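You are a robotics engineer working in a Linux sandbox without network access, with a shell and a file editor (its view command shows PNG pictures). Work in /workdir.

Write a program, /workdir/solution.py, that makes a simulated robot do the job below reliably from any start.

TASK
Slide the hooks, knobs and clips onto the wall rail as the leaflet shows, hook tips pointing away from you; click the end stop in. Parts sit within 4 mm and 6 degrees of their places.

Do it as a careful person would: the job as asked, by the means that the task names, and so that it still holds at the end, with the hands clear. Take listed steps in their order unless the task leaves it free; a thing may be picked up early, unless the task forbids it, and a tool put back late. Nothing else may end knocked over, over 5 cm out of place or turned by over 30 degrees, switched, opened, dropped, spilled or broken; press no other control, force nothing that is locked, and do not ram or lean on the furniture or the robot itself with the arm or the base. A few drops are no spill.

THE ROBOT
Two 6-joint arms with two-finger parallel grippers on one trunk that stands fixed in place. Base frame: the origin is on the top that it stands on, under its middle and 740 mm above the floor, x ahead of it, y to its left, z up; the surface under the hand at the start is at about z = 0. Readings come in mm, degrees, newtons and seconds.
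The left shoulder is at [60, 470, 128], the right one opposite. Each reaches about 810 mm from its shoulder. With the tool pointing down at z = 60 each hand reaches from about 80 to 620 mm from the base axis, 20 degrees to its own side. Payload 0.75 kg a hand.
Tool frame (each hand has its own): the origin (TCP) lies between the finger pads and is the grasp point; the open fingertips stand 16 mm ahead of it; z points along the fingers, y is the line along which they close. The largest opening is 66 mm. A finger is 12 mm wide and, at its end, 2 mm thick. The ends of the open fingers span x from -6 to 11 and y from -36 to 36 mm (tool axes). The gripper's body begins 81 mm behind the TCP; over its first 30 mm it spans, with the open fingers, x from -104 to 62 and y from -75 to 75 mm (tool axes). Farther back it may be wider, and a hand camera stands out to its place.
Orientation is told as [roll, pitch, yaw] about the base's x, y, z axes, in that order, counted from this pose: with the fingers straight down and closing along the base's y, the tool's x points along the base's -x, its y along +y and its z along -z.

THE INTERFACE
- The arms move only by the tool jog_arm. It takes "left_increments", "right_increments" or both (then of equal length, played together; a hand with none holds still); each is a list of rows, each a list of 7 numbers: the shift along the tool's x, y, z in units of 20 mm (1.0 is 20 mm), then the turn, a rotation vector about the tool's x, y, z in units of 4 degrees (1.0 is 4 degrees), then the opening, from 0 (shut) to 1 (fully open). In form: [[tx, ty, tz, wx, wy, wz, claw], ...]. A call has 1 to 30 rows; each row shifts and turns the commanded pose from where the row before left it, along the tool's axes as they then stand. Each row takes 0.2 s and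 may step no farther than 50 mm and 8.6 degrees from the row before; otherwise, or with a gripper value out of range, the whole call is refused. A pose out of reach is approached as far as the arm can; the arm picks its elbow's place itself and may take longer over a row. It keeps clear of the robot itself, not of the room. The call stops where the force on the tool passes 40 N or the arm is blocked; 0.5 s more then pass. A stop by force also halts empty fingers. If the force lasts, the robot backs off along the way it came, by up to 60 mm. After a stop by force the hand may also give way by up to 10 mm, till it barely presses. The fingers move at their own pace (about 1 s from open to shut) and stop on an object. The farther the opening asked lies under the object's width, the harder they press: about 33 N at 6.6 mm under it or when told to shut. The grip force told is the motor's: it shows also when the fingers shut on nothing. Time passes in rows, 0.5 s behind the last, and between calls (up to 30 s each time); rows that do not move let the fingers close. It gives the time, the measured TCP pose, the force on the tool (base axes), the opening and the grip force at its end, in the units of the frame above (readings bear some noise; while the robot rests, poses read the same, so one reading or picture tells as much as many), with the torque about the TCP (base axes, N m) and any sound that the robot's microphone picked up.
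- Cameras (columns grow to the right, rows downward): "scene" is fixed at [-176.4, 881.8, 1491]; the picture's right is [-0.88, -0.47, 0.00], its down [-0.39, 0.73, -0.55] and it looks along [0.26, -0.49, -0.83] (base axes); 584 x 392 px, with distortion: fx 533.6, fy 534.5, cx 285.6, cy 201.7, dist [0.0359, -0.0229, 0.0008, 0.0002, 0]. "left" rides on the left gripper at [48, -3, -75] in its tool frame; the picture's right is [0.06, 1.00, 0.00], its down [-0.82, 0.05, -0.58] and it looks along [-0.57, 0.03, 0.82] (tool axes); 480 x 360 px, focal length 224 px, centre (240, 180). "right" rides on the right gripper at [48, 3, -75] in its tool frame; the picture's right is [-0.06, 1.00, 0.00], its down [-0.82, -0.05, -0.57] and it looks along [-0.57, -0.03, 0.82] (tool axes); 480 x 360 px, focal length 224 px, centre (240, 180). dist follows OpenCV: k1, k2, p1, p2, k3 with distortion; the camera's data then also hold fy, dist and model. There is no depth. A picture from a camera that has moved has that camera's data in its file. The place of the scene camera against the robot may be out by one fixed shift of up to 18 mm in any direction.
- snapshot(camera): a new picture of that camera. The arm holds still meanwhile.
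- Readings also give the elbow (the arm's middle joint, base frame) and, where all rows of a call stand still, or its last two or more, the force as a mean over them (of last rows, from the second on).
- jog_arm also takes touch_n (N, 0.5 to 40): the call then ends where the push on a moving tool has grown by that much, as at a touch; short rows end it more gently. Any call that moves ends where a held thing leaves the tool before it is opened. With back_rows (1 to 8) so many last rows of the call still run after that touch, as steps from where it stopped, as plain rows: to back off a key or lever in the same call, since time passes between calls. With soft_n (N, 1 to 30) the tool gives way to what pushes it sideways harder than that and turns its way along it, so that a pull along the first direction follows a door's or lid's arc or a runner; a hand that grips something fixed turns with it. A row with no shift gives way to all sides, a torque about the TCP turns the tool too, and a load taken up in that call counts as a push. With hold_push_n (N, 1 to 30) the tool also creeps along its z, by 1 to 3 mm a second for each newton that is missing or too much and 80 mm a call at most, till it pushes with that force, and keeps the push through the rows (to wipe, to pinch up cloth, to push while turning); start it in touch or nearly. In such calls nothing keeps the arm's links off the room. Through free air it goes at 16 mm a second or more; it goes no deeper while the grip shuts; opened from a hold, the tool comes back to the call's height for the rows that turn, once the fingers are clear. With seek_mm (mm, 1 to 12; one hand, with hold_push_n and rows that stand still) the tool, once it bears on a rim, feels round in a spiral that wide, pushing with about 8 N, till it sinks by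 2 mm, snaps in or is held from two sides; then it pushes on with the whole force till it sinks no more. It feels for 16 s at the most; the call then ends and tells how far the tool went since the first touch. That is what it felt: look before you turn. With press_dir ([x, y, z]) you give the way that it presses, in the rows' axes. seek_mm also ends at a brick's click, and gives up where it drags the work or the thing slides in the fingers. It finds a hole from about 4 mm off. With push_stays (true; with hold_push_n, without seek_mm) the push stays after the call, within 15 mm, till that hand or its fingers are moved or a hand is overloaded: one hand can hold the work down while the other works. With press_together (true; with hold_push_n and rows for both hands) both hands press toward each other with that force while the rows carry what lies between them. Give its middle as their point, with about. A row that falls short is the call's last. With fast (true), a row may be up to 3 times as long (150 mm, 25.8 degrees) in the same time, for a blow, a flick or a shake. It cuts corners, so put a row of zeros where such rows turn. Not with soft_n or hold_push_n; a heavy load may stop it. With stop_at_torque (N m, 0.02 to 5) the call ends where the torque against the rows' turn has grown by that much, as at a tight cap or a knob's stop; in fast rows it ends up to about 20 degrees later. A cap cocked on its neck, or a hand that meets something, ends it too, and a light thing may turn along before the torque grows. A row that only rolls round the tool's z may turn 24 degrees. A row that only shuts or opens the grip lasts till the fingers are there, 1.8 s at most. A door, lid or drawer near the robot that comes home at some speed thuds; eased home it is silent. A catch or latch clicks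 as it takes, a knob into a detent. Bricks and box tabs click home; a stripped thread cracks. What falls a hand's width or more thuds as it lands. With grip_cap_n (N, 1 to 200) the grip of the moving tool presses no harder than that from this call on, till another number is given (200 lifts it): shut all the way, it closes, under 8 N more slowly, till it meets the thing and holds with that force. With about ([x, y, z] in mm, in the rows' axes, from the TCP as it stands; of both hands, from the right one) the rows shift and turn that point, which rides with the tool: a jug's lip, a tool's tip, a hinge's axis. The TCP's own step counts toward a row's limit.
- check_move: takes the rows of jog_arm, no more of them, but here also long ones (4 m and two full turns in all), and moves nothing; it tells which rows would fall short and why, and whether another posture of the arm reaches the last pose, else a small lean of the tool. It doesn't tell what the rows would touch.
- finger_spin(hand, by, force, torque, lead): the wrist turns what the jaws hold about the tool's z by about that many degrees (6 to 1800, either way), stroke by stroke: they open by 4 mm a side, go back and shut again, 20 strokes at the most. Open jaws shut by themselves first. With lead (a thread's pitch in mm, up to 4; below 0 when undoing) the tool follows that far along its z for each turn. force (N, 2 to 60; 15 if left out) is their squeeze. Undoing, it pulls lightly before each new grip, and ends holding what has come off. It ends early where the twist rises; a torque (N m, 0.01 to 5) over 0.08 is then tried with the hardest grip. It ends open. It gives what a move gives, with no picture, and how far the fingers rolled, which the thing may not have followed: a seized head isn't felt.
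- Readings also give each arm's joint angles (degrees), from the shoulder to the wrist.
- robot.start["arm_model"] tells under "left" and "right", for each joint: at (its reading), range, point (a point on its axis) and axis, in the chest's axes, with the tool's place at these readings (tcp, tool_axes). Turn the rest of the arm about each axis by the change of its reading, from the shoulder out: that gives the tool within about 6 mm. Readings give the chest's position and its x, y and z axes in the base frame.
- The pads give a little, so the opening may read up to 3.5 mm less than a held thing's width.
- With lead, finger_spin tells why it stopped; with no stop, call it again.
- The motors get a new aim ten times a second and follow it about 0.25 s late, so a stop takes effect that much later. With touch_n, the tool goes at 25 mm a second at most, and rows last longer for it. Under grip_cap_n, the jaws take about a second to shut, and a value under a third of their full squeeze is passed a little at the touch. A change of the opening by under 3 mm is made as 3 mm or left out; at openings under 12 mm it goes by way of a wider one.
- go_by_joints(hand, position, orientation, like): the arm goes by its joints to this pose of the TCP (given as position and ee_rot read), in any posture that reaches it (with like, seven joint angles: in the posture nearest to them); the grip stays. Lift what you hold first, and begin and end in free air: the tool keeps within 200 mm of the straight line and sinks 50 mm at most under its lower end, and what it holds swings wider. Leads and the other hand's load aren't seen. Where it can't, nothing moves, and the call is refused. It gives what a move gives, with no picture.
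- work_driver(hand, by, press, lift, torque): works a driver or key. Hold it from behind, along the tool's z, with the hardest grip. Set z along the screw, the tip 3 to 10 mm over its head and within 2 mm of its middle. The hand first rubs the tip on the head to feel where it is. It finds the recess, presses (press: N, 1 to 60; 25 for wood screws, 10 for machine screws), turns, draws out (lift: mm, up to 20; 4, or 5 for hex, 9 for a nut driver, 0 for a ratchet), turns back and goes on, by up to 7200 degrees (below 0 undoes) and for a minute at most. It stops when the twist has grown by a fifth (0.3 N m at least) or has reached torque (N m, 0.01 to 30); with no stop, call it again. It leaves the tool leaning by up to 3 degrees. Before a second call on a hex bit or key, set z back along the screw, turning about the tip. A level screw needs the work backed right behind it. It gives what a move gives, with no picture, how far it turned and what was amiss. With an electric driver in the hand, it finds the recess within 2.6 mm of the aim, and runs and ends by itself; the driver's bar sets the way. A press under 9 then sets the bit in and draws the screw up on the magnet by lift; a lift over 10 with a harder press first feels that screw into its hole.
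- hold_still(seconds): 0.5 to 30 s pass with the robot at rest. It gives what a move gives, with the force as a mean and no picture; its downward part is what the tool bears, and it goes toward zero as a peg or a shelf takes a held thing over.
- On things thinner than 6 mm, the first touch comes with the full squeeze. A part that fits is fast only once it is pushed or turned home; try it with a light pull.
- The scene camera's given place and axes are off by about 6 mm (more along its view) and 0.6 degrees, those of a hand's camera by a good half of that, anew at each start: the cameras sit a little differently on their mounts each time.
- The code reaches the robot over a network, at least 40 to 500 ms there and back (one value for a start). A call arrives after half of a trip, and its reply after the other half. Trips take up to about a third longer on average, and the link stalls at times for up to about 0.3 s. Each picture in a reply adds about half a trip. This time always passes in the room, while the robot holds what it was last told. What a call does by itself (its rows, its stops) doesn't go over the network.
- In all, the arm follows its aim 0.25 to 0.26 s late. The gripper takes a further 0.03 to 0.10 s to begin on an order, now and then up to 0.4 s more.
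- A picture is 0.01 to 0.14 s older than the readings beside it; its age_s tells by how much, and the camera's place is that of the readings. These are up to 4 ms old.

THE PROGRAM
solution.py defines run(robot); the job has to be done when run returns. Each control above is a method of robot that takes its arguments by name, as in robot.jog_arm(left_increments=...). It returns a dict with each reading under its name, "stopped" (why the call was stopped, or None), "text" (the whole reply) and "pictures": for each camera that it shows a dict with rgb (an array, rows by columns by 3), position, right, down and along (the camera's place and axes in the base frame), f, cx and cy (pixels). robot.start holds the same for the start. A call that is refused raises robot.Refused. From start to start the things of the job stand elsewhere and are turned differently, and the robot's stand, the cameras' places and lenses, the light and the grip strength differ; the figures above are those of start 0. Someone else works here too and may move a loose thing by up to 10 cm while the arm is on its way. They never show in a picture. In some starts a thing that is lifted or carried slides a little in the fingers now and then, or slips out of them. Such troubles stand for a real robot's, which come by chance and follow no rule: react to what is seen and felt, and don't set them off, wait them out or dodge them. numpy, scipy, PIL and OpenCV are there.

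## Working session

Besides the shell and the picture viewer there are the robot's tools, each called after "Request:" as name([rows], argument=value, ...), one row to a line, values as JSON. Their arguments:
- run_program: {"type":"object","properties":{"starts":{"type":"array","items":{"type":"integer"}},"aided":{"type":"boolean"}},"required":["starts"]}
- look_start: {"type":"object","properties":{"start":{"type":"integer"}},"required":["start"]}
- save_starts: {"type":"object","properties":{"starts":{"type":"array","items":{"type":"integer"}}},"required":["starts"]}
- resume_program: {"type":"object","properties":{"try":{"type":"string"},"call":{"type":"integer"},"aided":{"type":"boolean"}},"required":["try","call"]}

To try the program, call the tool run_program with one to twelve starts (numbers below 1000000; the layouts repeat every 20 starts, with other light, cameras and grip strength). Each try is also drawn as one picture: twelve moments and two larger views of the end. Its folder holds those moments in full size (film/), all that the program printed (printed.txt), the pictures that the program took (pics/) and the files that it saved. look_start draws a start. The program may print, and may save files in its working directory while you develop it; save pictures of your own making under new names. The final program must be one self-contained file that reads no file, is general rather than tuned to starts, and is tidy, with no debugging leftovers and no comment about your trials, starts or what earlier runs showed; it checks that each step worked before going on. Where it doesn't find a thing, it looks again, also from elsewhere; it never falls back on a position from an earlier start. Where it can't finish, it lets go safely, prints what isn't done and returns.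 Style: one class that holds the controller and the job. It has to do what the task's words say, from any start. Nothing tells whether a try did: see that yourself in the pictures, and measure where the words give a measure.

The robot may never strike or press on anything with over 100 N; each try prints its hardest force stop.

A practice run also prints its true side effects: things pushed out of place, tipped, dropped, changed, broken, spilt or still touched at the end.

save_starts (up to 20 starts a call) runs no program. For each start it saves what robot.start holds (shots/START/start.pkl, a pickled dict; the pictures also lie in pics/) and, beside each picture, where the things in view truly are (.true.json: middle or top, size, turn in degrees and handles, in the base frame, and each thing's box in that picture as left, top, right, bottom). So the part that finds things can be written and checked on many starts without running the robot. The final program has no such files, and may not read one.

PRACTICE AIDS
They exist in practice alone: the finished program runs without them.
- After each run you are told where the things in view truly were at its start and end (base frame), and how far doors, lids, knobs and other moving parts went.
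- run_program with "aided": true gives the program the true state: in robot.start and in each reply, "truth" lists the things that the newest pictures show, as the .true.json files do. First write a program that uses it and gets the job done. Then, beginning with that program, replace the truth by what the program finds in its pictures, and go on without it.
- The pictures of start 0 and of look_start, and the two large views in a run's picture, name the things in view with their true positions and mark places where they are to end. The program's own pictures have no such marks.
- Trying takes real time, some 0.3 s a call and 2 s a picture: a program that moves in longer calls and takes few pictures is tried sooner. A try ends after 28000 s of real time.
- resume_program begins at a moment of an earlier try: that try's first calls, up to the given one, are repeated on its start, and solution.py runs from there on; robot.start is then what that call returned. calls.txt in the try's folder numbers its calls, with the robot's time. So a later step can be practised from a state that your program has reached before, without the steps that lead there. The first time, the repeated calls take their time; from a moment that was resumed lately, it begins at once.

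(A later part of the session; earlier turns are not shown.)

Request:
run_program(starts=[1,2,4,5,7,25], aided=true)

```text
start 1: the program ran to its end; ended at 661 s after 683 calls; force stops 0; side effects: none; picture: runs/016_start1/film.png
truly, at the start (base frame, mm): broom clip middle [455.0, 320.0, 48.0], turned -90.0 degrees; sliding hook middle [292.0, -170.0, 47.0], turned -90.0 degrees; sliding knob middle [310.0, 395.0, 43.0], turned -90.0 degrees; sliding hook middle [387.0, -245.0, 47.0], turned -90.0 degrees; broom clip middle [310.0, 320.0, 48.0], turned -90.0 degrees; sliding hook middle [387.0, -170.0, 47.0], turned -90.0 degrees; sliding knob middle [290.0, -245.0, 43.0], turned -90.0 degrees; sliding hook middle [457.0, 395.0, 47.0], turned -90.0 degrees; end stop middle [475.0, -207.0, 30.0], turned -90.0 degrees; wall rail middle [375.0, 75.0, 31.0], turned -90.0 degrees; hook rail jig board middle [375.0, 75.0, 17.0], turned -90.0 degrees; hook rail leaflet middle [641.0, 128.0, 133.0], turned -90.0 degrees
truly, at the end (base frame, mm): broom clip middle [371.0, 90.0, 53.0], turned -90.0 degrees; sliding hook middle [373.0, 128.0, 52.0], turned -90.0 degrees; sliding knob middle [371.0, 160.0, 48.0], turned -90.0 degrees; sliding hook middle [373.0, 52.0, 52.0], turned -90.0 degrees; broom clip middle [371.0, 230.0, 53.0], turned -90.0 degrees; sliding hook middle [373.0, 192.0, 52.0], turned -90.0 degrees; sliding knob middle [371.0, 20.0, 48.0], turned -90.0 degrees; sliding hook middle [374.0, -12.0, 52.0], turned -90.0 degrees; end stop middle [371.0, -54.0, 31.0], turned -90.0 degrees; folded yellow t-shirt middle [315.0, -472.0, 31.0], turned -89.0 degrees; folded yellow t-shirt middle [325.0, -468.0, 10.0],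 turned -91.0 degrees; wall rail middle [371.0, 90.0, 31.0], turned -90.0 degrees; yellow t-shirt middle [610.0, -466.0, 28.0], its own corners (two of the hem, then the upper outer ends) [[547.0, -448.0, 2.0], [576.0, -535.0, 2.0], [606.0, -562.0, 1.0], [566.0, -383.0, 1.0]], the middle of its top edge [710.0, -487.0, 2.0], 20% lying open; hook rail jig board middle [371.0, 90.0, 17.0], turned -90.0 degrees; hook rail leaflet middle [641.0, 128.0, 133.0], turned -90.0 degrees
 9.3] lag [ 0.  -0.1 -0.3 -0.1  0.3  0. ]
[ 669  641.0]     TEXT ['heard: snap']
[ 669  641.0]     move right [-0.2 24.8 -2.1] err [-0. -0.  7.] [-0.  -0.2 -0.2] F [-1.8, -4.5, 15.1] lag [ 0.  -0.1 -0.3 -0.1  0.3  0. ]
[ 669  641.0]   RELEASE right
[ 670  641.8]        TRUE ('end stop', 372, -54, 31, -90, 0)
[ 672  644.6]   move right [-0.2 24.7 76. ] err [-0.9 -1.2 -2.9] [-0.3  0.1 -0.2] F [-0.4, 0.4, -1.8] lag [ 0.1 -0.1 -1.  -0.3  0.7  0.3]
[ 673  644.6]   LOOK 261 right 0.21s shift [ 0.1  0.2  0.2 -0.1 -0.   0.1] jig 0.55 rail 0.67/18 [-0.6  0.9  0.1] J [-6.  10.  -0.1] fing 0.99 | stop 0.73/1.00 [-1.  26.4  0.2] | hook 1.00/0.95 [-0.7 68.2  0.1]
[ 673  644.6] INSPECT
[ 673  644.6]   PARK right
[ 674  647.7]     move right [ -28.5 -290.2  199. ] err [-1.2 -2.2  2. ] [ 0.2 -0.6  0.2] F [3.0, 1.8, 1.1] lag [ 0.8  0.4 -0.6 -0.8  0.3  0.7]
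[ 675  649.9]   move left [  0. 190. 100.] err [-0.2  1.9 -1. ] [-0.1 -0.3  0. ] F [-3.2, 3.2, -0.8] lag [ 0.1 -0.4 -0.2  0.2 -0.2  0.2]
[ 676  649.9]   LOOK 262 left 0.16s shift [ 1.6  0.  -1.3  0.1  0.1 -0.2] jig 0.69 rail 1.00/1 [-0.6  0.9  0.1] J [-6.  10.2 -0.1] fing 1.00 | hook 0.98/0.86 [ -0.9 208.5   0.1] | clip 0.95/0.99 [ -0.8 170.1   0.1] | knob 0.95/0.86 [ -1.  240.9   0.1]
[ 676  649.9]   PARK left
[ 677  652.5]     move left [-29.3 449.6 199.6] err [-1.8 -1.2  2.9] [ 0.3  0.7 -0.2] F [2.9, -0.4, 1.3] lag [ 0.2  0.1 -0.1 -0.5 -0.1  0. ]
[ 678  655.3]   move right [  0.  60. 100.] err [-0.5 -2.3 -2. ] [ 0.2  0.4 -0.1] F [-2.6, -3.6, -1.1] lag [ 0.2  0.2 -1.3 -0.   0.7  0.3]
[ 679  655.3]   LOOK 263 right 0.17s shift [-0.4  0.2  0.4  0.1 -0.1  0.1] jig 0.67 rail 0.00/0 [-0.6  0.9  0.1] J [-5.9 10.4 -0.1] fing 0.98 | knob 0.91/0.79 [-0.7 99.8  0.1] | stop 0.71/0.55 [-1.  26.4  0.6] | hook 1.00/0.99 [-0.7 67.9  0.1]
[ 680  656.9]   move right [  0.   0. 100.] err [ 0.8  1.  -0.3] [-0.1  0.  -0.1] F [3.1, 4.2, 1.6] lag [ 0.2 -0.2 -0.6 -0.2  0.4  0.4]
[ 681  656.9]   LOOK 264 right 0.20s shift [ 0.5  0.4  0.2  0.  -0.  -0.1] jig 0.54 rail 0.88/17 [-0.6  1.   0.1] J [-5.8 10.5 -0.1] fing 0.99 | stop 0.73/1.00 [-0.8 26.9  0.3]
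Done: all parts are on the rail and the end stop has clicked in.
[ 681  656.9] PARK left
[ 682  658.1]   move left [-29.4 449.4 199.5] err [ 1.3  0.8 -2. ] [-0.4 -0.5  0.3] F [-3.1, 1.1, -2.8] lag [ 0.2 -0.4  0.1 -0.1 -0.3  0.3]
[ 682  658.1] PARK right
[ 683  660.5]   move right [ -28.7 -290.6  199. ] err [-0.5 -1.9  0.3] [ 0.  -0.8 -0.1] F [2.5, 0.3, 0.2] lag [ 1.   0.3 -0.9 -1.   0.6  1.2]

start 2: the program ran to its end; ended at 837 s after 669 calls; force stops 0; side effects: none; picture: runs/016_start2/film.png
truly, at the start (base frame, mm): broom clip middle [455.0, 370.0, 48.0], turned -90.0 degrees; sliding hook middle [292.0, -120.0, 47.0], turned -90.0 degrees; sliding knob middle [310.0, 445.0, 43.0], turned -90.0 degrees; sliding hook middle [387.0, -195.0, 47.0], turned -90.0 degrees; broom clip middle [310.0, 370.0, 48.0], turned -90.0 degrees; sliding hook middle [387.0, -120.0, 47.0], turned -90.0 degrees; sliding knob middle [290.0, -195.0, 43.0], turned -90.0 degrees; sliding hook middle [457.0, 445.0, 47.0], turned -90.0 degrees; end stop middle [475.0, -157.0, 30.0], turned -90.0 degrees; wall rail middle [375.0, 125.0, 31.0], turned -90.0 degrees; hook rail jig board middle [375.0, 125.0, 17.0], turned -90.0 degrees; hook rail leaflet middle [640.0, 125.0, 133.0], turned -90.0 degrees
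truly, at the end (base frame, mm): broom clip middle [373.0, 129.0, 53.0], turned -90.0 degrees; sliding hook middle [375.0, 167.0, 52.0], turned -90.0 degrees; sliding knob middle [373.0, 199.0, 48.0], turned -90.0 degrees; sliding hook middle [375.0, 91.0, 52.0], turned -90.0 degrees; broom clip middle [373.0, 269.0, 53.0], turned -90.0 degrees; sliding hook middle [375.0, 231.0, 52.0], turned -90.0 degrees; sliding knob middle [373.0, 59.0, 48.0], turned -90.0 degrees; sliding hook middle [374.0, 27.0, 52.0], turned -90.0 degrees; end stop middle [372.0, -15.0, 31.0], turned -91.0 degrees; folded yellow t-shirt middle [315.0, -422.0, 31.0], turned -89.0 degrees; folded yellow t-shirt middle [325.0, -418.0, 10.0], turned -91.0 degrees; wall rail middle [373.0, 129.0, 31.0], turned -90.0 degrees; hook rail jig board middle [373.0, 129.0, 17.0], turned -90.0 degrees; yellow t-shirt middle [610.0, -416.0, 28.0], its own corners (two of the hem, then the upper outer ends) [[547.0, -398.0, 2.0], [576.0, -485.0, 2.0], [606.0, -512.0, 1.0], [566.0, -333.0, 1.0]], the middle of its top edge [710.0, -437.0, 2.0], 20% lying open; hook rail leaflet middle [640.0, 125.0, 133.0], turned -90.0 degrees
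 TEXT ['heard: snap']
[ 655  813.2]        TRUE ('end stop', 374, -14, 31, -90, 1)
[ 655  813.2]     move right [-3.3 29.6 -4.2] err [0.  0.2 9.9] [ 0.4 -0.3  0. ] F [-3.6, -3.8, 19.3] lag [ 0.1 -0.2 -0.4 -0.4  0.1  0.1]
[ 655  813.2]   RELEASE right
[ 657  815.7]        TRUE ('end stop', 372, -15, 31, -91, 0)
[ 658  817.6]   move right [-2.5 29.3 76. ] err [-0.2 -0.7 -7.6] [-0.   0.5  0.2] F [-2.8, -5.3, -1.9] lag [ 0.  -0.4 -1.6 -0.1  1.  -0.1]
[ 659  817.6]   LOOK 250 right 0.19s shift [ 0.  -0.3 -2.   1.   0.   0.3] jig 0.50 rail 0.95/19 [-3.6  1.3 -0.3] J [-7.2 16.1  5. ] fing 0.99 | stop 0.68/1.00 [-3.7 27.1 -0.4] | hook 0.97/0.93 [-3.3 69.5 -0.3]
[ 659  817.6] INSPECT
[ 659  817.6]   PARK right
[ 660  821.5]     move right [ -41.7 -329.4  198.2] err [-2.  -1.3  3. ] [ 0.5 -0.7 -0.1] F [3.3, 1.4, 2.0] lag [ 0.6  0.6 -0.9 -0.9  0.4  0.6]
[ 661  823.9]   move left [  0. 190. 100.] err [-1.5  1.6 -0.7] [-0.1 -0.1  0. ] F [-3.0, 1.3, -0.7] lag [-0.1 -1.  -0.   0.1 -0.  -0. ]
[ 662  823.9]   LOOK 251 left 0.16s shift [ 0.7 -3.  -0.1 -0.1  0.1  0. ] jig 0.46 rail 0.67/3 [-3.6  1.3 -0.3] J [-7.3 16.1  5. ] fing 1.00 | hook 0.98/0.84 [ -2.5 207.8  -0.3] | clip 0.97/0.83 [ -2.7 169.9  -0.3] | knob 0.96/0.87 [ -2.3 240.   -0.3]
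[ 662  823.9]   PARK left
[ 663  827.0]     move left [-41.4 410.6 198.9] err [-3.9 -1.9  3.2] [1.1 0.6 0. ] F [2.7, -1.8, 0.9] lag [-0.5  0.1 -0.3 -0.1  0.4 -0.5]
[ 664  830.3]   move right [  0.  60. 100.] err [-1.2 -0.8  2.3] [0.1 0.1 0.2] F [-4.7, -5.1, -2.6] lag [ 0.1  0.2 -0.9 -0.3  0.2 -0.1]
[ 665  830.3]   LOOK 252 right 0.16s shift [-0.5  0.1  1.2 -0.2 -0.2  0.1] jig 0.72 rail 1.00/1 [-3.6  1.3 -0.3] J [-7.1 16.3  5.1] fing 1.00 | stop 0.57/0.53 [-3.1 26.9 -0.3] | hook 0.99/1.00 [-3.2 68.9 -0.3] | knob 0.98/0.80 [ -3.  101.1  -0.3]
[ 666  832.6]   move right [  0.   0. 100.] err [-0.3  0.3 -0.9] [-0.1  0.1  0.3] F [4.2, 5.0, 0.9] lag [ 0.1 -0.3 -0.5 -0.4  0.1 -0.2]
[ 667  832.6]   LOOK 253 right 0.14s shift [ 0.6 -1.1 -0.2  0.1 -0.2 -0.6] jig 0.66 rail 0.94/17 [-3.6  1.4 -0.3] J [-7.4 16.6  5.1] fing 0.99 | stop 0.83/1.00 [-3.4 27.4 -0.6]
Done: all parts are on the rail and the end stop has clicked in.
[ 667  832.6] PARK left
[ 668  834.2]   move left [-41.1 410.1 198.9] err [-0.3  1.2 -4.5] [-1.2 -0.1 -0.1] F [-2.9, 0.6, -1.4] lag [-0.1 -0.6 -0.4 -0.3  0.1 -0.1]
[ 668  834.2] PARK right
[ 669  837.1]   move right [ -42.  -329.9  198.2] err [-1.4 -2.9  2.3] [ 0.6 -0.8  0. ] F [2.2, 1.4, 1.1] lag [ 1.   0.8 -1.1 -0.9  0.6  0.9]

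start 4: the program ran to its end; ended at 664 s after 469 calls; force stops 0; side effects: none; picture: runs/016_start4/film.png
truly, at the start (base frame, mm): broom clip middle [455.0, 320.0, 48.0], turned -90.0 degrees; sliding hook middle [292.0, -170.0, 47.0], turned -90.0 degrees; sliding knob middle [310.0, 395.0, 43.0], turned -90.0 degrees; sliding hook middle [387.0, -245.0, 47.0], turned -90.0 degrees; broom clip middle [310.0, 320.0, 48.0], turned -90.0 degrees; sliding hook middle [387.0, -170.0, 47.0], turned -90.0 degrees; sliding knob middle [290.0, -245.0, 43.0], turned -90.0 degrees; sliding hook middle [457.0, 395.0, 47.0], turned -90.0 degrees; end stop middle [475.0, -207.0, 30.0], turned -90.0 degrees; wall rail middle [375.0, 75.0, 31.0], turned -90.0 degrees; hook rail jig board middle [375.0, 75.0, 17.0], turned -90.0 degrees; hook rail leaflet middle [640.0, 75.0, 133.0], turned -90.0 degrees
truly, at the end (base frame, mm): broom clip middle [446.0, 373.0, 48.0], turned -90.0 degrees; sliding hook middle [366.0, 102.0, 52.0], turned -90.0 degrees; sliding knob middle [365.0, 200.0, 48.0], turned -90.0 degrees; sliding hook middle [374.0, -191.0, 47.0], turned -90.0 degrees; broom clip middle [365.0, 270.0, 53.0], turned -91.0 degrees; sliding hook middle [367.0, 232.0, 52.0], turned -91.0 degrees; sliding knob middle [277.0, -190.0, 43.0], turned -90.0 degrees; sliding hook middle [449.0, 449.0, 47.0], turned -91.0 degrees; end stop middle [462.0, -153.0, 30.0], turned -90.0 degrees; folded yellow t-shirt middle [315.0, -472.0, 31.0], turned -89.0 degrees; folded yellow t-shirt middle [325.0, -468.0, 10.0], turned -91.0 degrees; wall rail middle [364.0, 130.0, 31.0], turned -90.0 degrees; hook rail jig board middle [364.0, 130.0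, 17.0], turned -90.0 degrees; yellow t-shirt middle [610.0, -466.0, 28.0], its own corners (two of the hem, then the upper outer ends) [[547.0, -448.0, 2.0], [576.0, -535.0, 2.0], [606.0, -562.0, 1.0], [566.0, -384.0, 1.0]], the middle of its top edge [710.0, -487.0, 2.0], 20% lying open; hook rail leaflet middle [640.0, 75.0, 133.0], turned -90.0 degrees
 -0.4 -0.6  2.1] [-3.4  1.7 -1.   0.1 -0.4  0.3]
Trying again: the rail isn't found
[ 455  639.8] LET_GO left
[ 455  639.8] LET_GO right
[ 455  639.8] FIND_JIG
[ 455  639.8]   PARK left
[ 456  641.9]     move left [-34.3 461.  199.7] err [ 0.9 -0.5  0.7] [ 0.1 -0.1  0.1] F [-1.7, 0.2, -1.2] lag [ 0.4  0.2 -0.  -0.2  0.1  0.3]
[ 456  641.9]   PARK right
[ 457  644.4]     move right [ -35.7 -279.   199.1] err [-0.8 -1.6  0.7] [-0.1 -0.5 -0.2] F [3.4, 0.9, 0.3] lag [ 0.7  0.6 -1.1 -0.7  0.4  1. ]
[ 458  647.1]   move right [ -5.2   1.  139.3] err [-0.2  0.   0.5] [ 0.1 -0.  -0.1] F [-2.8, -3.2, -1.4] lag [ 0.1  0.4 -1.  -0.2  0.4  0.3]
[ 459  647.1]   register right False jig 0.56 [375.3 -91.1  20.7  -0.   -0.    0.1] [ 0.2 -0.  -0.  -0.4 -0.6  2.1] [-3.4  1.7 -1.   0.1 -0.4  0.3]
[ 460  649.7]   move right [ -5.4 -99.  169.2] err [-2.1 -0.4 -3.1] [-0.3  0.1  0. ] F [2.6, 3.3, 0.1] lag [ 0.   0.5 -1.7 -0.4  0.7  0.2]
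[ 461  649.7]   register right False jig 0.72 [375.3 -91.1  20.7  -0.   -0.    0.1] [ 0.2 -0.  -0.  -0.4 -0.6  2.1] [-3.4  1.7 -1.   0.1 -0.4  0.3]
[ 462  652.9]   move right [-35.1  61.  169.3] err [ 0.1  0.3 -0.6] [0.4 0.1 0.1] F [-2.8, -5.2, -2.2] lag [-0.   0.5 -1.5  0.1  0.9  0. ]
[ 463  652.9]   register right False jig 0.45 [375.3 -91.1  20.7  -0.   -0.    0.1] [ 0.2 -0.  -0.  -0.4 -0.6  2.1] [-3.4  1.7 -1.   0.1 -0.4  0.3]
[ 464  655.8]   move right [-85.3 -48.9 209.3] err [-0.1  0.6  0.2] [ 0.2 -0.1  0.3] F [1.8, 3.0, 1.8] lag [ 0.   0.4 -1.2 -0.1  0.7 -0.2]
[ 465  655.8]   register right False jig 0.57 [375.3 -91.1  20.7  -0.   -0.    0.1] [ 0.2 -0.  -0.  -0.4 -0.6  2.1] [-3.4  1.7 -1.   0.1 -0.4  0.3]
[ 466  658.8]   move right [ 64.7 -49.2 169.2] err [0.3 1.1 0. ] [-0.1 -0.2  0. ] F [-4.4, -2.7, -2.5] lag [ 0.1  0.1 -0.7 -0.4  0.4  0.1]
[ 467  658.8]   register right False jig 0.62 [375.3 -91.1  20.7  -0.   -0.    0.1] [ 0.2 -0.  -0.  -0.4 -0.6  2.1] [-3.4  1.7 -1.   0.1 -0.4  0.3]
Trying again: the rail isn't found
[ 467  658.8] LET_GO left
[ 467  658.8] LET_GO right
Not done, as it went wrong too often. Still to fit: hook, clip, hook, knob, hook, end stop.
[ 467  658.8] LET_GO left
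[ 467  658.8] LET_GO right
[ 467  658.8] PARK left
[ 468  660.9]   move left [-34.3 461.  199.7] err [-1.2 -0.  -0.7] [-0.2  0.   0.2] F [3.9, -0.9, 2.8] lag [ 0.4  0.3 -0.3 -0.3  0.1  0.5]
[ 468  660.9] PARK right
[ 469  663.4]   move right [ -35.7 -279.   199.1] err [ 0.2 -1.2  2.2] [ 0.4 -0.4 -0.1] F [3.5, 0.8, 1.7] lag [ 0.5  0.8 -1.1 -0.5  0.6  0.7]

start 5: the program ran to its end; ended at 331 s after 318 calls; force stops 0; side effects: none; picture: runs/016_start5/film.png
truly, at the start (base frame, mm): broom clip middle [455.0, 370.0, 48.0], turned -90.0 degrees; sliding hook middle [292.0, -120.0, 47.0], turned -90.0 degrees; sliding knob middle [310.0, 445.0, 43.0], turned -90.0 degrees; sliding hook middle [387.0, -195.0, 47.0], turned -90.0 degrees; broom clip middle [310.0, 370.0, 48.0], turned -90.0 degrees; sliding hook middle [387.0, -120.0, 47.0], turned -90.0 degrees; sliding knob middle [290.0, -195.0, 43.0], turned -90.0 degrees; sliding hook middle [457.0, 445.0, 47.0], turned -90.0 degrees; end stop middle [475.0, -157.0, 30.0], turned -90.0 degrees; wall rail middle [375.0, 125.0, 31.0], turned -90.0 degrees; hook rail jig board middle [375.0, 125.0, 17.0], turned -90.0 degrees; hook rail leaflet middle [640.0, 125.0, 133.0], turned -90.0 degrees
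truly, at the end (base frame, mm): broom clip middle [455.0, 372.0, 48.0], turned -90.0 degrees; sliding hook middle [466.0, -12.0, 47.0], turned -91.0 degrees; sliding knob middle [376.0, 197.0, 48.0], turned -90.0 degrees; sliding hook middle [388.0, -193.0, 47.0], turned -90.0 degrees; broom clip middle [375.0, 267.0, 53.0], turned -90.0 degrees; sliding hook middle [377.0, 229.0, 52.0], turned -90.0 degrees; sliding knob middle [291.0, -193.0, 43.0], turned -90.0 degrees; sliding hook middle [458.0, 447.0, 47.0], turned -90.0 degrees; end stop middle [476.0, -155.0, 30.0], turned -90.0 degrees; hook rail jig board middle [376.0, 127.0, 17.0], turned -90.0 degrees; wall rail middle [376.0, 127.0, 31.0], turned -90.0 degrees; hook rail leaflet middle [640.0, 125.0, 133.0], turned -90.0 degrees; yellow t-shirt middle [610.0, -416.0, 28.0], its own corners (two of the hem, then the upper outer ends) [[547.0, -398.0, 2.0], [576.0, -485.0, 2.0], [606.0, -512.0, 1.0], [566.0, -334.0, 1.0]], the middle of its top edge [710.0, -437.0, 2.0], 20% lying open; folded yellow t-shirt middle [315.0, -422.0, 31.0], turned -89.0 degrees
out of the right arm's reach
[ 317  325.5] LET_GO left
[ 317  325.5] LET_GO right
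While letting go: a place is out of the right arm's reach
[ 317  325.5] LET_GO right
While letting go: a place is out of the right arm's reach
[ 317  325.5] LET_GO right
While letting go: a place is out of the right arm's reach
[ 317  325.5] ADVANCE hook
[ 317  325.5]   PICK right hook 
Trying again: a place is out of the right arm's reach
[ 317  325.5] LET_GO left
[ 317  325.5] LET_GO right
While letting go: a place is out of the right arm's reach
[ 317  325.5] LET_GO right
While letting go: a place is out of the right arm's reach
[ 317  325.5] LET_GO right
While letting go: a place is out of the right arm's reach
[ 317  325.5] ADVANCE hook
[ 317  325.5]   PICK right hook 
Trying again: a place is out of the right arm's reach
[ 317  325.5] LET_GO left
[ 317  325.5] LET_GO right
While letting go: a place is out of the right arm's reach
[ 317  325.5] LET_GO right
While letting go: a place is out of the right arm's reach
[ 317  325.5] LET_GO right
While letting go: a place is out of the right arm's reach
[ 317  325.5] ADVANCE hook
[ 317  325.5]   PICK right hook 
Trying again: a place is out of the right arm's reach
[ 317  325.5] LET_GO left
[ 317  325.5] LET_GO right
While letting go: a place is out of the right arm's reach
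[ 317  325.5] LET_GO right
While letting go: a place is out of the right arm's reach
[ 317  325.5] LET_GO right
While letting go: a place is out of the right arm's reach
[ 317  325.5] ADVANCE hook
[ 317  325.5]   PICK right hook 
Trying again: a place is out of the right arm's reach
[ 317  325.5] LET_GO left
[ 317  325.5] LET_GO right
While letting go: a place is out of the right arm's reach
[ 317  325.5] LET_GO right
While letting go: a place is out of the right arm's reach
[ 317  325.5] LET_GO right
While letting go: a place is out of the right arm's reach
Not done, as it went wrong too often. Still to fit: hook, clip, hook, knob, hook, end stop.
[ 317  325.5] LET_GO left
[ 317  325.5] LET_GO right
While letting go: a place is out of the right arm's reach
[ 317  325.5] LET_GO right
While letting go: a place is out of the right arm's reach
[ 317  325.5] LET_GO right
While letting go: a place is out of the right arm's reach
[ 317  325.5] PARK left
[ 318  330.7]   move left [-32.3 413.3 199.8] err [ 0.4  0.6 -3.2] [-0.  0.  0.] F [0.3, -1.1, 1.5] lag [-0.3 -0.4 -0.3 -0.   0.5 -0.3]
[ 318  330.7] PARK right
Not parked: a place is out of the right arm's reach

start 7: the program ran to its end; ended at 682 s after 641 calls; force stops 0; side effects: none; picture: runs/016_start7/film.png
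truly, at the start (base frame, mm): broom clip middle [455.0, 320.0, 48.0], turned -90.0 degrees; sliding hook middle [292.0, -170.0, 47.0], turned -90.0 degrees; sliding knob middle [310.0, 395.0, 43.0], turned -90.0 degrees; sliding hook middle [387.0, -245.0, 47.0], turned -90.0 degrees; broom clip middle [310.0, 320.0, 48.0], turned -90.0 degrees; sliding hook middle [387.0, -170.0, 47.0], turned -90.0 degrees; sliding knob middle [290.0, -245.0, 43.0], turned -90.0 degrees; sliding hook middle [457.0, 395.0, 47.0], turned -90.0 degrees; end stop middle [475.0, -207.0, 30.0], turned -90.0 degrees; wall rail middle [375.0, 75.0, 31.0], turned -90.0 degrees; hook rail jig board middle [375.0, 75.0, 17.0], turned -90.0 degrees; hook rail leaflet middle [640.0, 75.0, 133.0], turned -90.0 degrees
truly, at the end (base frame, mm): broom clip middle [454.0, 322.0, 48.0], turned -90.0 degrees; sliding hook middle [462.0, -63.0, 47.0], turned -91.0 degrees; sliding knob middle [380.0, 147.0, 51.0], turned -90.0 degrees; sliding hook middle [387.0, -243.0, 47.0], turned -90.0 degrees; broom clip middle [381.0, 217.0, 56.0], turned -90.0 degrees; sliding hook middle [383.0, 179.0, 55.0], turned -90.0 degrees; sliding knob middle [289.0, -243.0, 43.0], turned -90.0 degrees; sliding hook middle [456.0, 397.0, 47.0], turned -90.0 degrees; end stop middle [474.0, -205.0, 30.0], turned -90.0 degrees; folded yellow t-shirt middle [315.0, -472.0, 31.0], turned -89.0 degrees; folded yellow t-shirt middle [325.0, -468.0, 10.0], turned -91.0 degrees; wall rail middle [375.0, 77.0, 34.0], turned -90.0 degrees; yellow t-shirt middle [610.0, -466.0, 28.0], its own corners (two of the hem, then the upper outer ends) [[547.0, -448.0, 2.0], [576.0, -535.0, 2.0], [606.0, -562.0, 1.0], [566.0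, -384.0, 1.0]], the middle of its top edge [710.0, -487.0, 2.0], 20% lying open; hook rail jig board middle [374.0, 77.0, 17.0], turned -90.0 degrees; hook rail leaflet middle [640.0, 75.0, 133.0], turned -90.0 degrees
0.1   -0.4]
[ 627  664.4]     move right [ -60. -170.  115.] err [2.3 0.3 3.8] [ 0.4 -0.2 -0. ] F [2.0, 1.1, 0.9] lag [ 0.6 -0.1  0.7 -0.5 -0.6  0.7]
[ 628  664.4]     LOOK 251 right 0.12s shift [ 0.   1.7 -0.9  0.1  0.1 -0.2] jig 0.72 rail 0.69/74 [-0.6  0.1  0. ] J [ 1.7  2.4 -0.1] fing 1.00 | knob 0.98/1.00 [ -84.5 -149.8   -0.4]
[ 629  666.1]     move right [-60. -60. 115.] err [-1.   1.2  0.7] [ 0.1  0.3 -0.2] F [-2.1, -2.6, -1.7] lag [ 0.2 -0.1  0.5 -0.2 -0.6  0.3]
[ 630  666.1]     LOOK 252 right 0.09s shift [-0.6  1.2  0.5  0.1  0.  -0.1] jig 0.57 rail 0.68/102 [-0.5  0.1 -0. ] J [ 2.2  2.4 -0.1] fing 1.00
[ 630  666.1]   PARK right
[ 631  668.5]     move right [ -29.1 -277.5  200.8] err [1.4 2.5 3. ] [ 0.4 -0.4  0.2] F [0.7, -0.1, -2.2] lag [ 0.3 -0.1  0.7 -0.7 -0.3  0.2]
[ 632  670.6]   move left [  0. 240. 130.] err [-0.1  1.4 -0.1] [-0.1 -0.3 -0.2] F [-3.4, 3.4, -1.5] lag [-0.3 -0.7  0.9  0.6 -1.1 -0.3]
[ 633  670.6]   register left False jig 0.00 [369.7 -92.6  19.2  -0.   -0.   -0.1] [-0.8  0.1  0.2  2.   0.4 -5.7] [ 1.4 -2.2  8.   0.3  0.2 -0.3]
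[ 634  672.6]   move left [-30. 290. 160.] err [ 2.9  0.3 -1.3] [ 0.  -0.  -0.1] F [3.2, -2.6, 0.8] lag [ 0.  -1.   1.1  0.6 -0.9 -0. ]
[ 635  672.6]   register left False jig 0.00 [369.7 -92.6  19.2  -0.   -0.   -0.1] [-0.8  0.1  0.2  2.   0.4 -5.7] [ 1.4 -2.2  8.   0.3  0.2 -0.3]
[ 636  675.3]   move left [ 20. 200. 170.] err [ 0.3 -1.2 -1.6] [-0.1 -0.2  0.4] F [-4.0, 4.3, -2.2] lag [-0.4 -1.2  1.3  0.7 -1.1  0.1]
[ 637  675.3]   register left False jig 0.00 [369.7 -92.6  19.2  -0.   -0.   -0.1] [-0.8  0.1  0.2  2.   0.4 -5.7] [ 1.4 -2.2  8.   0.3  0.2 -0.3]
[ 638  677.8]   move left [-60. 200. 120.] err [ 1.2  1.2 -2.1] [-0.2 -0.3  0. ] F [2.5, -3.5, 0.8] lag [-0.1 -1.1  1.1  0.6 -1.   0.1]
[ 639  677.8]   register left False jig 0.01 [369.7 -92.6  19.2  -0.   -0.   -0.1] [-0.8  0.1  0.2  2.   0.4 -5.7] [ 1.4 -2.2  8.   0.3  0.2 -0.3]
Trying again: the left hand doesn't see the rail
[ 639  677.8] LET_GO left
[ 639  677.8] LET_GO right
Not done, as it went wrong too often. Still to fit: hook, clip, hook, knob, hook, end stop.
[ 639  677.8] LET_GO left
[ 639  677.8] LET_GO right
[ 639  677.8] PARK left
[ 640  681.0]   move left [-30.4 462.5 200.9] err [-3.3 -3.7  4.1] [0.5 0.6 0.2] F [0.1, 0.1, -1.1] lag [-0.9  0.   0.9  0.2 -1.  -0.6]
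[ 640  681.0] PARK right
[ 641  681.9]   move right [ -29.1 -277.5  200.8] err [-0.5 -1.  -1.3] [-0.1 -0.1 -0.2] F [3.1, 1.1, 2.0] lag [ 0.5  0.   0.3 -0.8 -0.1  0.6]

start 25: the program ran to its end; ended at 611 s after 612 calls; force stops 0; side effects: none; picture: runs/016_start25/film.png
truly, at the start (base frame, mm): broom clip middle [455.0, 370.0, 48.0], turned -90.0 degrees; sliding hook middle [292.0, -120.0, 47.0], turned -90.0 degrees; sliding knob middle [310.0, 445.0, 43.0], turned -90.0 degrees; sliding hook middle [387.0, -195.0, 47.0], turned -90.0 degrees; broom clip middle [310.0, 370.0, 48.0], turned -90.0 degrees; sliding hook middle [387.0, -120.0, 47.0], turned -90.0 degrees; sliding knob middle [290.0, -195.0, 43.0], turned -90.0 degrees; sliding hook middle [457.0, 445.0, 47.0], turned -90.0 degrees; end stop middle [475.0, -157.0, 30.0], turned -90.0 degrees; folded yellow t-shirt middle [315.0, -422.0, 31.0], turned -89.0 degrees; folded yellow t-shirt middle [325.0, -418.0, 10.0], turned -91.0 degrees; yellow t-shirt middle [610.0, -416.0, 28.0], its own corners (two of the hem, then the upper outer ends) [[547.0, -398.0, 2.0], [576.0, -485.0, 2.0], [606.0, -512.0, 1.0], [566.0, -334.0, 1.0]], the middle of its top edge [710.0, -437.0, 2.0], 20% lying open; wall rail middle [375.0, 125.0, 31.0], turned -90.0 degrees; hook rail jig board middle [375.0, 125.0, 17.0], turned -90.0 degrees; hook rail leaflet middle [640.0, 125.0, 133.0], turned -90.0 degrees
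truly, at the end (base frame, mm): broom clip middle [367.0, 127.0, 53.0], turned -89.0 degrees; sliding hook middle [368.0, 165.0, 52.0], turned -89.0 degrees; sliding knob middle [365.0, 197.0, 48.0], turned -89.0 degrees; sliding hook middle [369.0, 89.0, 52.0], turned -89.0 degrees; broom clip middle [364.0, 267.0, 53.0], turned -89.0 degrees; sliding hook middle [367.0, 229.0, 52.0], turned -89.0 degrees; sliding knob middle [368.0, 57.0, 48.0], turned -89.0 degrees; sliding hook middle [371.0, 25.0, 52.0], turned -89.0 degrees; end stop middle [370.0, -17.0, 31.0], turned -89.0 degrees; folded yellow t-shirt middle [315.0, -422.0, 31.0], turned -89.0 degrees; folded yellow t-shirt middle [325.0, -418.0, 10.0], turned -91.0 degrees; wall rail middle [367.0, 127.0, 31.0], turned -89.0 degrees; hook rail jig board middle [367.0, 127.0, 17.0], turned -89.0 degrees; yellow t-shirt middle [610.0, -416.0, 28.0], its own corners (two of the hem, then the upper outer ends) [[547.0, -398.0, 2.0], [576.0, -485.0, 2.0], [606.0, -512.0, 1.0], [566.0, -334.0, 1.0]], the middle of its top edge [710.0, -437.0, 2.0], 20% lying open; hook rail leaflet middle [640.0, 125.0, 133.0], turned -90.0 degrees
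4.5, 15.3] lag [-0.1 -1.6  0.4  0.7 -0.3 -0.3]
[ 598  590.5]     TEXT ['heard: snap']
[ 598  590.5]     move right [ 1.  26.6 -8.3] err [ 0.2 -0.5 13.1] [ 0.4 -0.8  0.1] F [-5.6, -7.1, 14.5] lag [-0.1 -1.6  0.4  0.7 -0.3 -0.3]
[ 598  590.5]   RELEASE right
[ 600  592.6]        TRUE ('end stop', 370, -17, 31, -89, 0)
[ 601  594.3]   move right [ 1.7 26.2 76. ] err [-0.4 -1.  -1.7] [-0.1  0.4  0. ] F [-1.0, -1.2, -2.1] lag [-0.1 -1.7  0.2  0.9 -0.4 -0.3]
[ 602  594.3]   LOOK 230 right 0.25s shift [ 0.6 -0.4 -0.4  0.2 -0.2 -0. ] jig 0.66 rail 0.59/17 [0.9 0.7 0.2] J [-7.3 -9.9  0.8] fing 1.00 | stop 0.78/1.00 [ 0.6 26.1  0.1] | hook 0.99/0.96 [ 0.7 68.4  0.2]
[ 602  594.3] INSPECT
[ 602  594.3]   PARK right
[ 603  597.6]     move right [ -29.3 -325.   199.5] err [-4.5  3.5  5.3] [ 1.  -0.7 -0.1] F [2.6, 1.1, 1.2] lag [-0.8  0.1 -0.3  0.5  0.1 -0.8]
[ 604  599.8]   move left [  0. 190. 100.] err [ 1.1  1.1 -0.3] [ 0.2 -0.  -0. ] F [-2.3, 3.2, -1.1] lag [ 0.1 -0.8 -0.2  0.2  0.2 -0.3]
[ 605  599.8]   LOOK 231 left 0.20s shift [ 1.4  0.3 -0.1 -0.2  0.1 -0. ] jig 0.71 rail 1.00/2 [0.9 0.7 0.2] J [-7.2 -9.9  0.8] fing 1.00 | hook 0.96/0.86 [  0.2 208.5   0.2] | clip 0.98/0.97 [  0.3 170.    0.2] | knob 0.97/0.80 [  0.1 240.9   0.2]
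[ 605  599.8]   PARK left
[ 606  602.4]     move left [-19.1 414.9 200.5] err [-3.2 -2.1  0.8] [ 0.4  0.6 -0.2] F [2.2, -2.0, 1.7] lag [-0.3 -0.  -0.7 -0.4  0.5 -0.8]
[ 607  605.4]   move right [  0.  60. 100.] err [ 0.1 -1.3 -0.7] [-0.1  0.3 -0.4] F [-3.7, -4.4, -2.1] lag [-0.1 -1.3  0.   0.8 -0.3  0.1]
[ 608  605.4]   LOOK 232 right 0.22s shift [-0.5 -0.1 -0.2  0.2  0.1  0. ] jig 0.68 rail 0.00/0 [0.9 0.7 0.2] J [-7.1 -9.5  0.8] fing 0.99 | knob 0.85/0.81 [  0.5 100.    0.2] | stop 0.51/0.54 [ 1.1 26.3  0.4] | hook 0.96/1.00 [ 0.6 67.9  0.2]
[ 609  607.3]   move right [  0.   0. 100.] err [-0.1  1.3 -1.8] [ 0.1  0.1 -0. ] F [3.0, 4.3, 0.3] lag [-0.3 -1.5  0.1  1.   0.  -0.3]
[ 610  607.3]   LOOK 233 right 0.25s shift [ 0.4 -0.4  0.4  0.   0.1 -0.2] jig 0.59 rail 0.89/18 [0.8 0.8 0.2] J [-7.2 -9.2  0.8] fing 0.99 | stop 0.77/1.00 [ 0.6 26.9  0.2]
Done: all parts are on the rail and the end stop has clicked in.
[ 610  607.3] PARK left
[ 611  608.5]   move left [-19.1 414.2 200.5] err [ 0.5  1.1 -1.5] [-0.3 -0.1  0.2] F [-3.5, 0.9, -1.8] lag [ 0.  -0.2 -0.8 -0.4  0.5 -0.3]
[ 611  608.5] PARK right
[ 612  611.1]   move right [ -29.3 -325.7  199.4] err [-4.1  2.3  5.5] [ 1.  -0.7 -0.3] F [2.9, 1.5, 0.6] lag [-0.7  0.2 -0.3  0.6  0.1 -0.5]
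```

```bash
cd /workdir; cat > dev/sum.sh <<'E'
#!/bin/bash
# summary of troubles and of the true board / rail motion in a run
for d in "$@"; do echo "=== $d"; grep -n "Trying\|While\|Not done\|Done\|NO GRIP\|LOOK FAILED\|LOST\|TEXT\|TRUE ('hook rail jig\|Traceback\|Error" $d/printed.txt | cut -c1-170 | uniq -f3 | head -${N:-40}; done
E
chmod +x dev/sum.sh; dev/sum.sh runs/016_start{1,2,4,5,7,25}
```

```text
=== runs/016_start1
13:[   1    5.0]        TRUE ('hook rail jig board', 375, 75, 17, -90, 0)
426:[ 259  263.6]        TRUE ('hook rail jig board', 374, 77, 17, -90, 0)
578:[ 352  348.4]        TRUE ('hook rail jig board', 372, 80, 17, -90, 0)
618:[ 373  364.8]        TRUE ('hook rail jig board', 371, 82, 17, -90, 0)
790:[ 481  465.1]        TRUE ('hook rail jig board', 370, 84, 17, -90, 0)
887:[ 536  517.3]        TRUE ('hook rail jig board', 369, 86, 17, -90, 0)
972:[ 576  554.0]        TRUE ('hook rail jig board', 371, 90, 17, -90, 0)
1129:[ 669  641.0]     TEXT ['heard: snap']
1146:Done: all parts are on the rail and the end stop has clicked in.
=== runs/016_start2
13:[   1    5.1]        TRUE ('hook rail jig board', 375, 125, 17, -90, 0)
737:[ 464  586.1]          LOST knob [ -86.1 -149.7   -0.2    0.1    0.     0.1] 0.00/1.00
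739:Trying again: the knob isn't where it was
747:[ 466  588.1]          LOST knob [ -20.1 -141.5   -0.1    0.    -0.1   -9.7] 0.01/1.00
749:Trying again: the knob isn't where it was
828:[ 515  645.9]        TRUE ('hook rail jig board', 374, 127, 17, -90, 0)
841:[ 518  648.0]        TRUE ('hook rail jig board', 373, 129, 17, -90, 0)
1062:[ 655  813.2]     TEXT ['heard: snap']
1080:Done: all parts are on the rail and the end stop has clicked in.
=== runs/016_start4
13:[   1    3.4]        TRUE ('hook rail jig board', 375, 75, 17, -90, 0)
426:[ 258  349.3]        TRUE ('hook rail jig board', 374, 77, 17, -90, 0)
526:[ 316  423.2]        TRUE ('hook rail jig board', 370, 91, 17, -90, 0)
539:[ 318  426.2]        TRUE ('hook rail jig board', 364, 130, 17, -90, 0)
542:[ 319  426.2]     LOOK FAILED 120 0.0 69
543:Trying again: the rail isn't where it was
549:[ 323  431.4]        LOST clip [ 80.1 416.1  -0.1  -0.   -0.   -0.4] 0.00/1.00
550:[ 323  431.4]        LOST hook [ 80.  491.2   0.   -0.   -0.   -0.1] 0.00/0.69
568:Trying again: the rail isn't found
769:Not done, as it went wrong too often. Still to fit: hook, clip, hook, knob, hook, end stop.
=== runs/016_start5
13:[   1    3.2]        TRUE ('hook rail jig board', 375, 125, 17, -90, 0)
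59:[  29   37.8]          LOST clip [-65.3 415.6   0.   -0.   -0.    0. ] 0.00/1.00
61:Trying again: the clip isn't where it was
69:[  31   39.7]          LOST clip [-78.4 381.3   0.1   0.   -0.1  -2.8] 0.00/1.00
70:Trying again: the clip isn't where it was
408:[ 240  251.5]        TRUE ('hook rail jig board', 376, 127, 17, -90, 0)
525:Trying again: the hook can't be lined up with the rail
543:While letting go: a place is out of the right arm's reach
550:Trying again: a place is out of the right arm's reach
553:While letting go: a place is out of the right arm's reach
560:Trying again: a place is out of the right arm's reach
563:While letting go: a place is out of the right arm's reach
570:Trying again: a place is out of the right arm's reach
573:While letting go: a place is out of the right arm's reach
580:Trying again: a place is out of the right arm's reach
583:While letting go: a place is out of the right arm's reach
590:Trying again: a place is out of the right arm's reach
593:While letting go: a place is out of the right arm's reach
600:Trying again: a place is out of the right arm's reach
603:While letting go: a place is out of the right arm's reach
610:Trying again: a place is out of the right arm's reach
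613:While letting go: a place is out of the right arm's reach
620:Trying again: a place is out of the right arm's reach
623:While letting go: a place is out of the right arm's reach
630:Trying again: a place is out of the right arm's reach
633:While letting go: a place is out of the right arm's reach
640:Trying again: a place is out of the right arm's reach
643:While letting go: a place is out of the right arm's reach
650:Trying again: a place is out of the right arm's reach
653:While letting go: a place is out of the right arm's reach
660:Trying again: a place is out of the right arm's reach
663:While letting go: a place is out of the right arm's reach
670:Trying again: a place is out of the right arm's reach
673:While letting go: a place is out of the right arm's reach
678:Not done, as it went wrong too often. Still to fit: hook, clip, hook, knob, hook, end stop.
681:While letting go: a place is out of the right arm's reach
=== runs/016_start7
13:[   1    3.4]        TRUE ('hook rail jig board', 375, 75, 17, -90, 0)
96:[  53   62.9]          LOST clip [-100.4  104.4    0.     0.1    0.     0.2] 0.00/1.00
98:Trying again: the clip isn't where it was
108:[  56   65.9]          LOST clip [-68.1 151.4  -0.1   0.   -0.    0.9] 0.00/1.00
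110:Trying again: the clip isn't where it was
502:[ 300  296.7]        TRUE ('hook rail jig board', 374, 77, 17, -90, 0)
539:[ 323  317.2]       LOOK FAILED 120 0.27710843373493976 83
540:Trying again: the rail isn't where it was
592:Trying again: the left hand doesn't see the rail
684:[ 433  441.2]     LOOK FAILED 165 0.27722772277227725 101
685:Trying again: the rail isn't where it was
705:[ 447  457.0]     LOOK FAILED 171 0.29 100
706:Trying again: the rail isn't where it was
743:Trying again: the left hand doesn't see the rail
761:[ 488  504.5]     LOOK FAILED 189 0.297029702970297 101
762:Trying again: the rail isn't where it was
799:Trying again: the left hand doesn't see the rail
821:[ 533  555.9]     LOOK FAILED 209 0.2894736842105263 76
822:Trying again: the rail isn't where it was
857:Trying again: the left hand doesn't see the rail
963:Not done, as it went wrong too often. Still to fit: hook, clip, hook, knob, hook, end stop.
=== runs/016_start25
13:[   1    3.0]        TRUE ('hook rail jig board', 375, 125, 17, -90, 0)
197:[ 112  119.2]          TRUE ('hook rail jig board', 367, 125, 17, -89, 0)
885:[ 551  548.7]        TRUE ('hook rail jig board', 367, 127, 17, -89, 0)
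962:[ 598  590.5]     TEXT ['heard: snap']
979:Done: all parts are on the rail and the end stop has clicked in.
```

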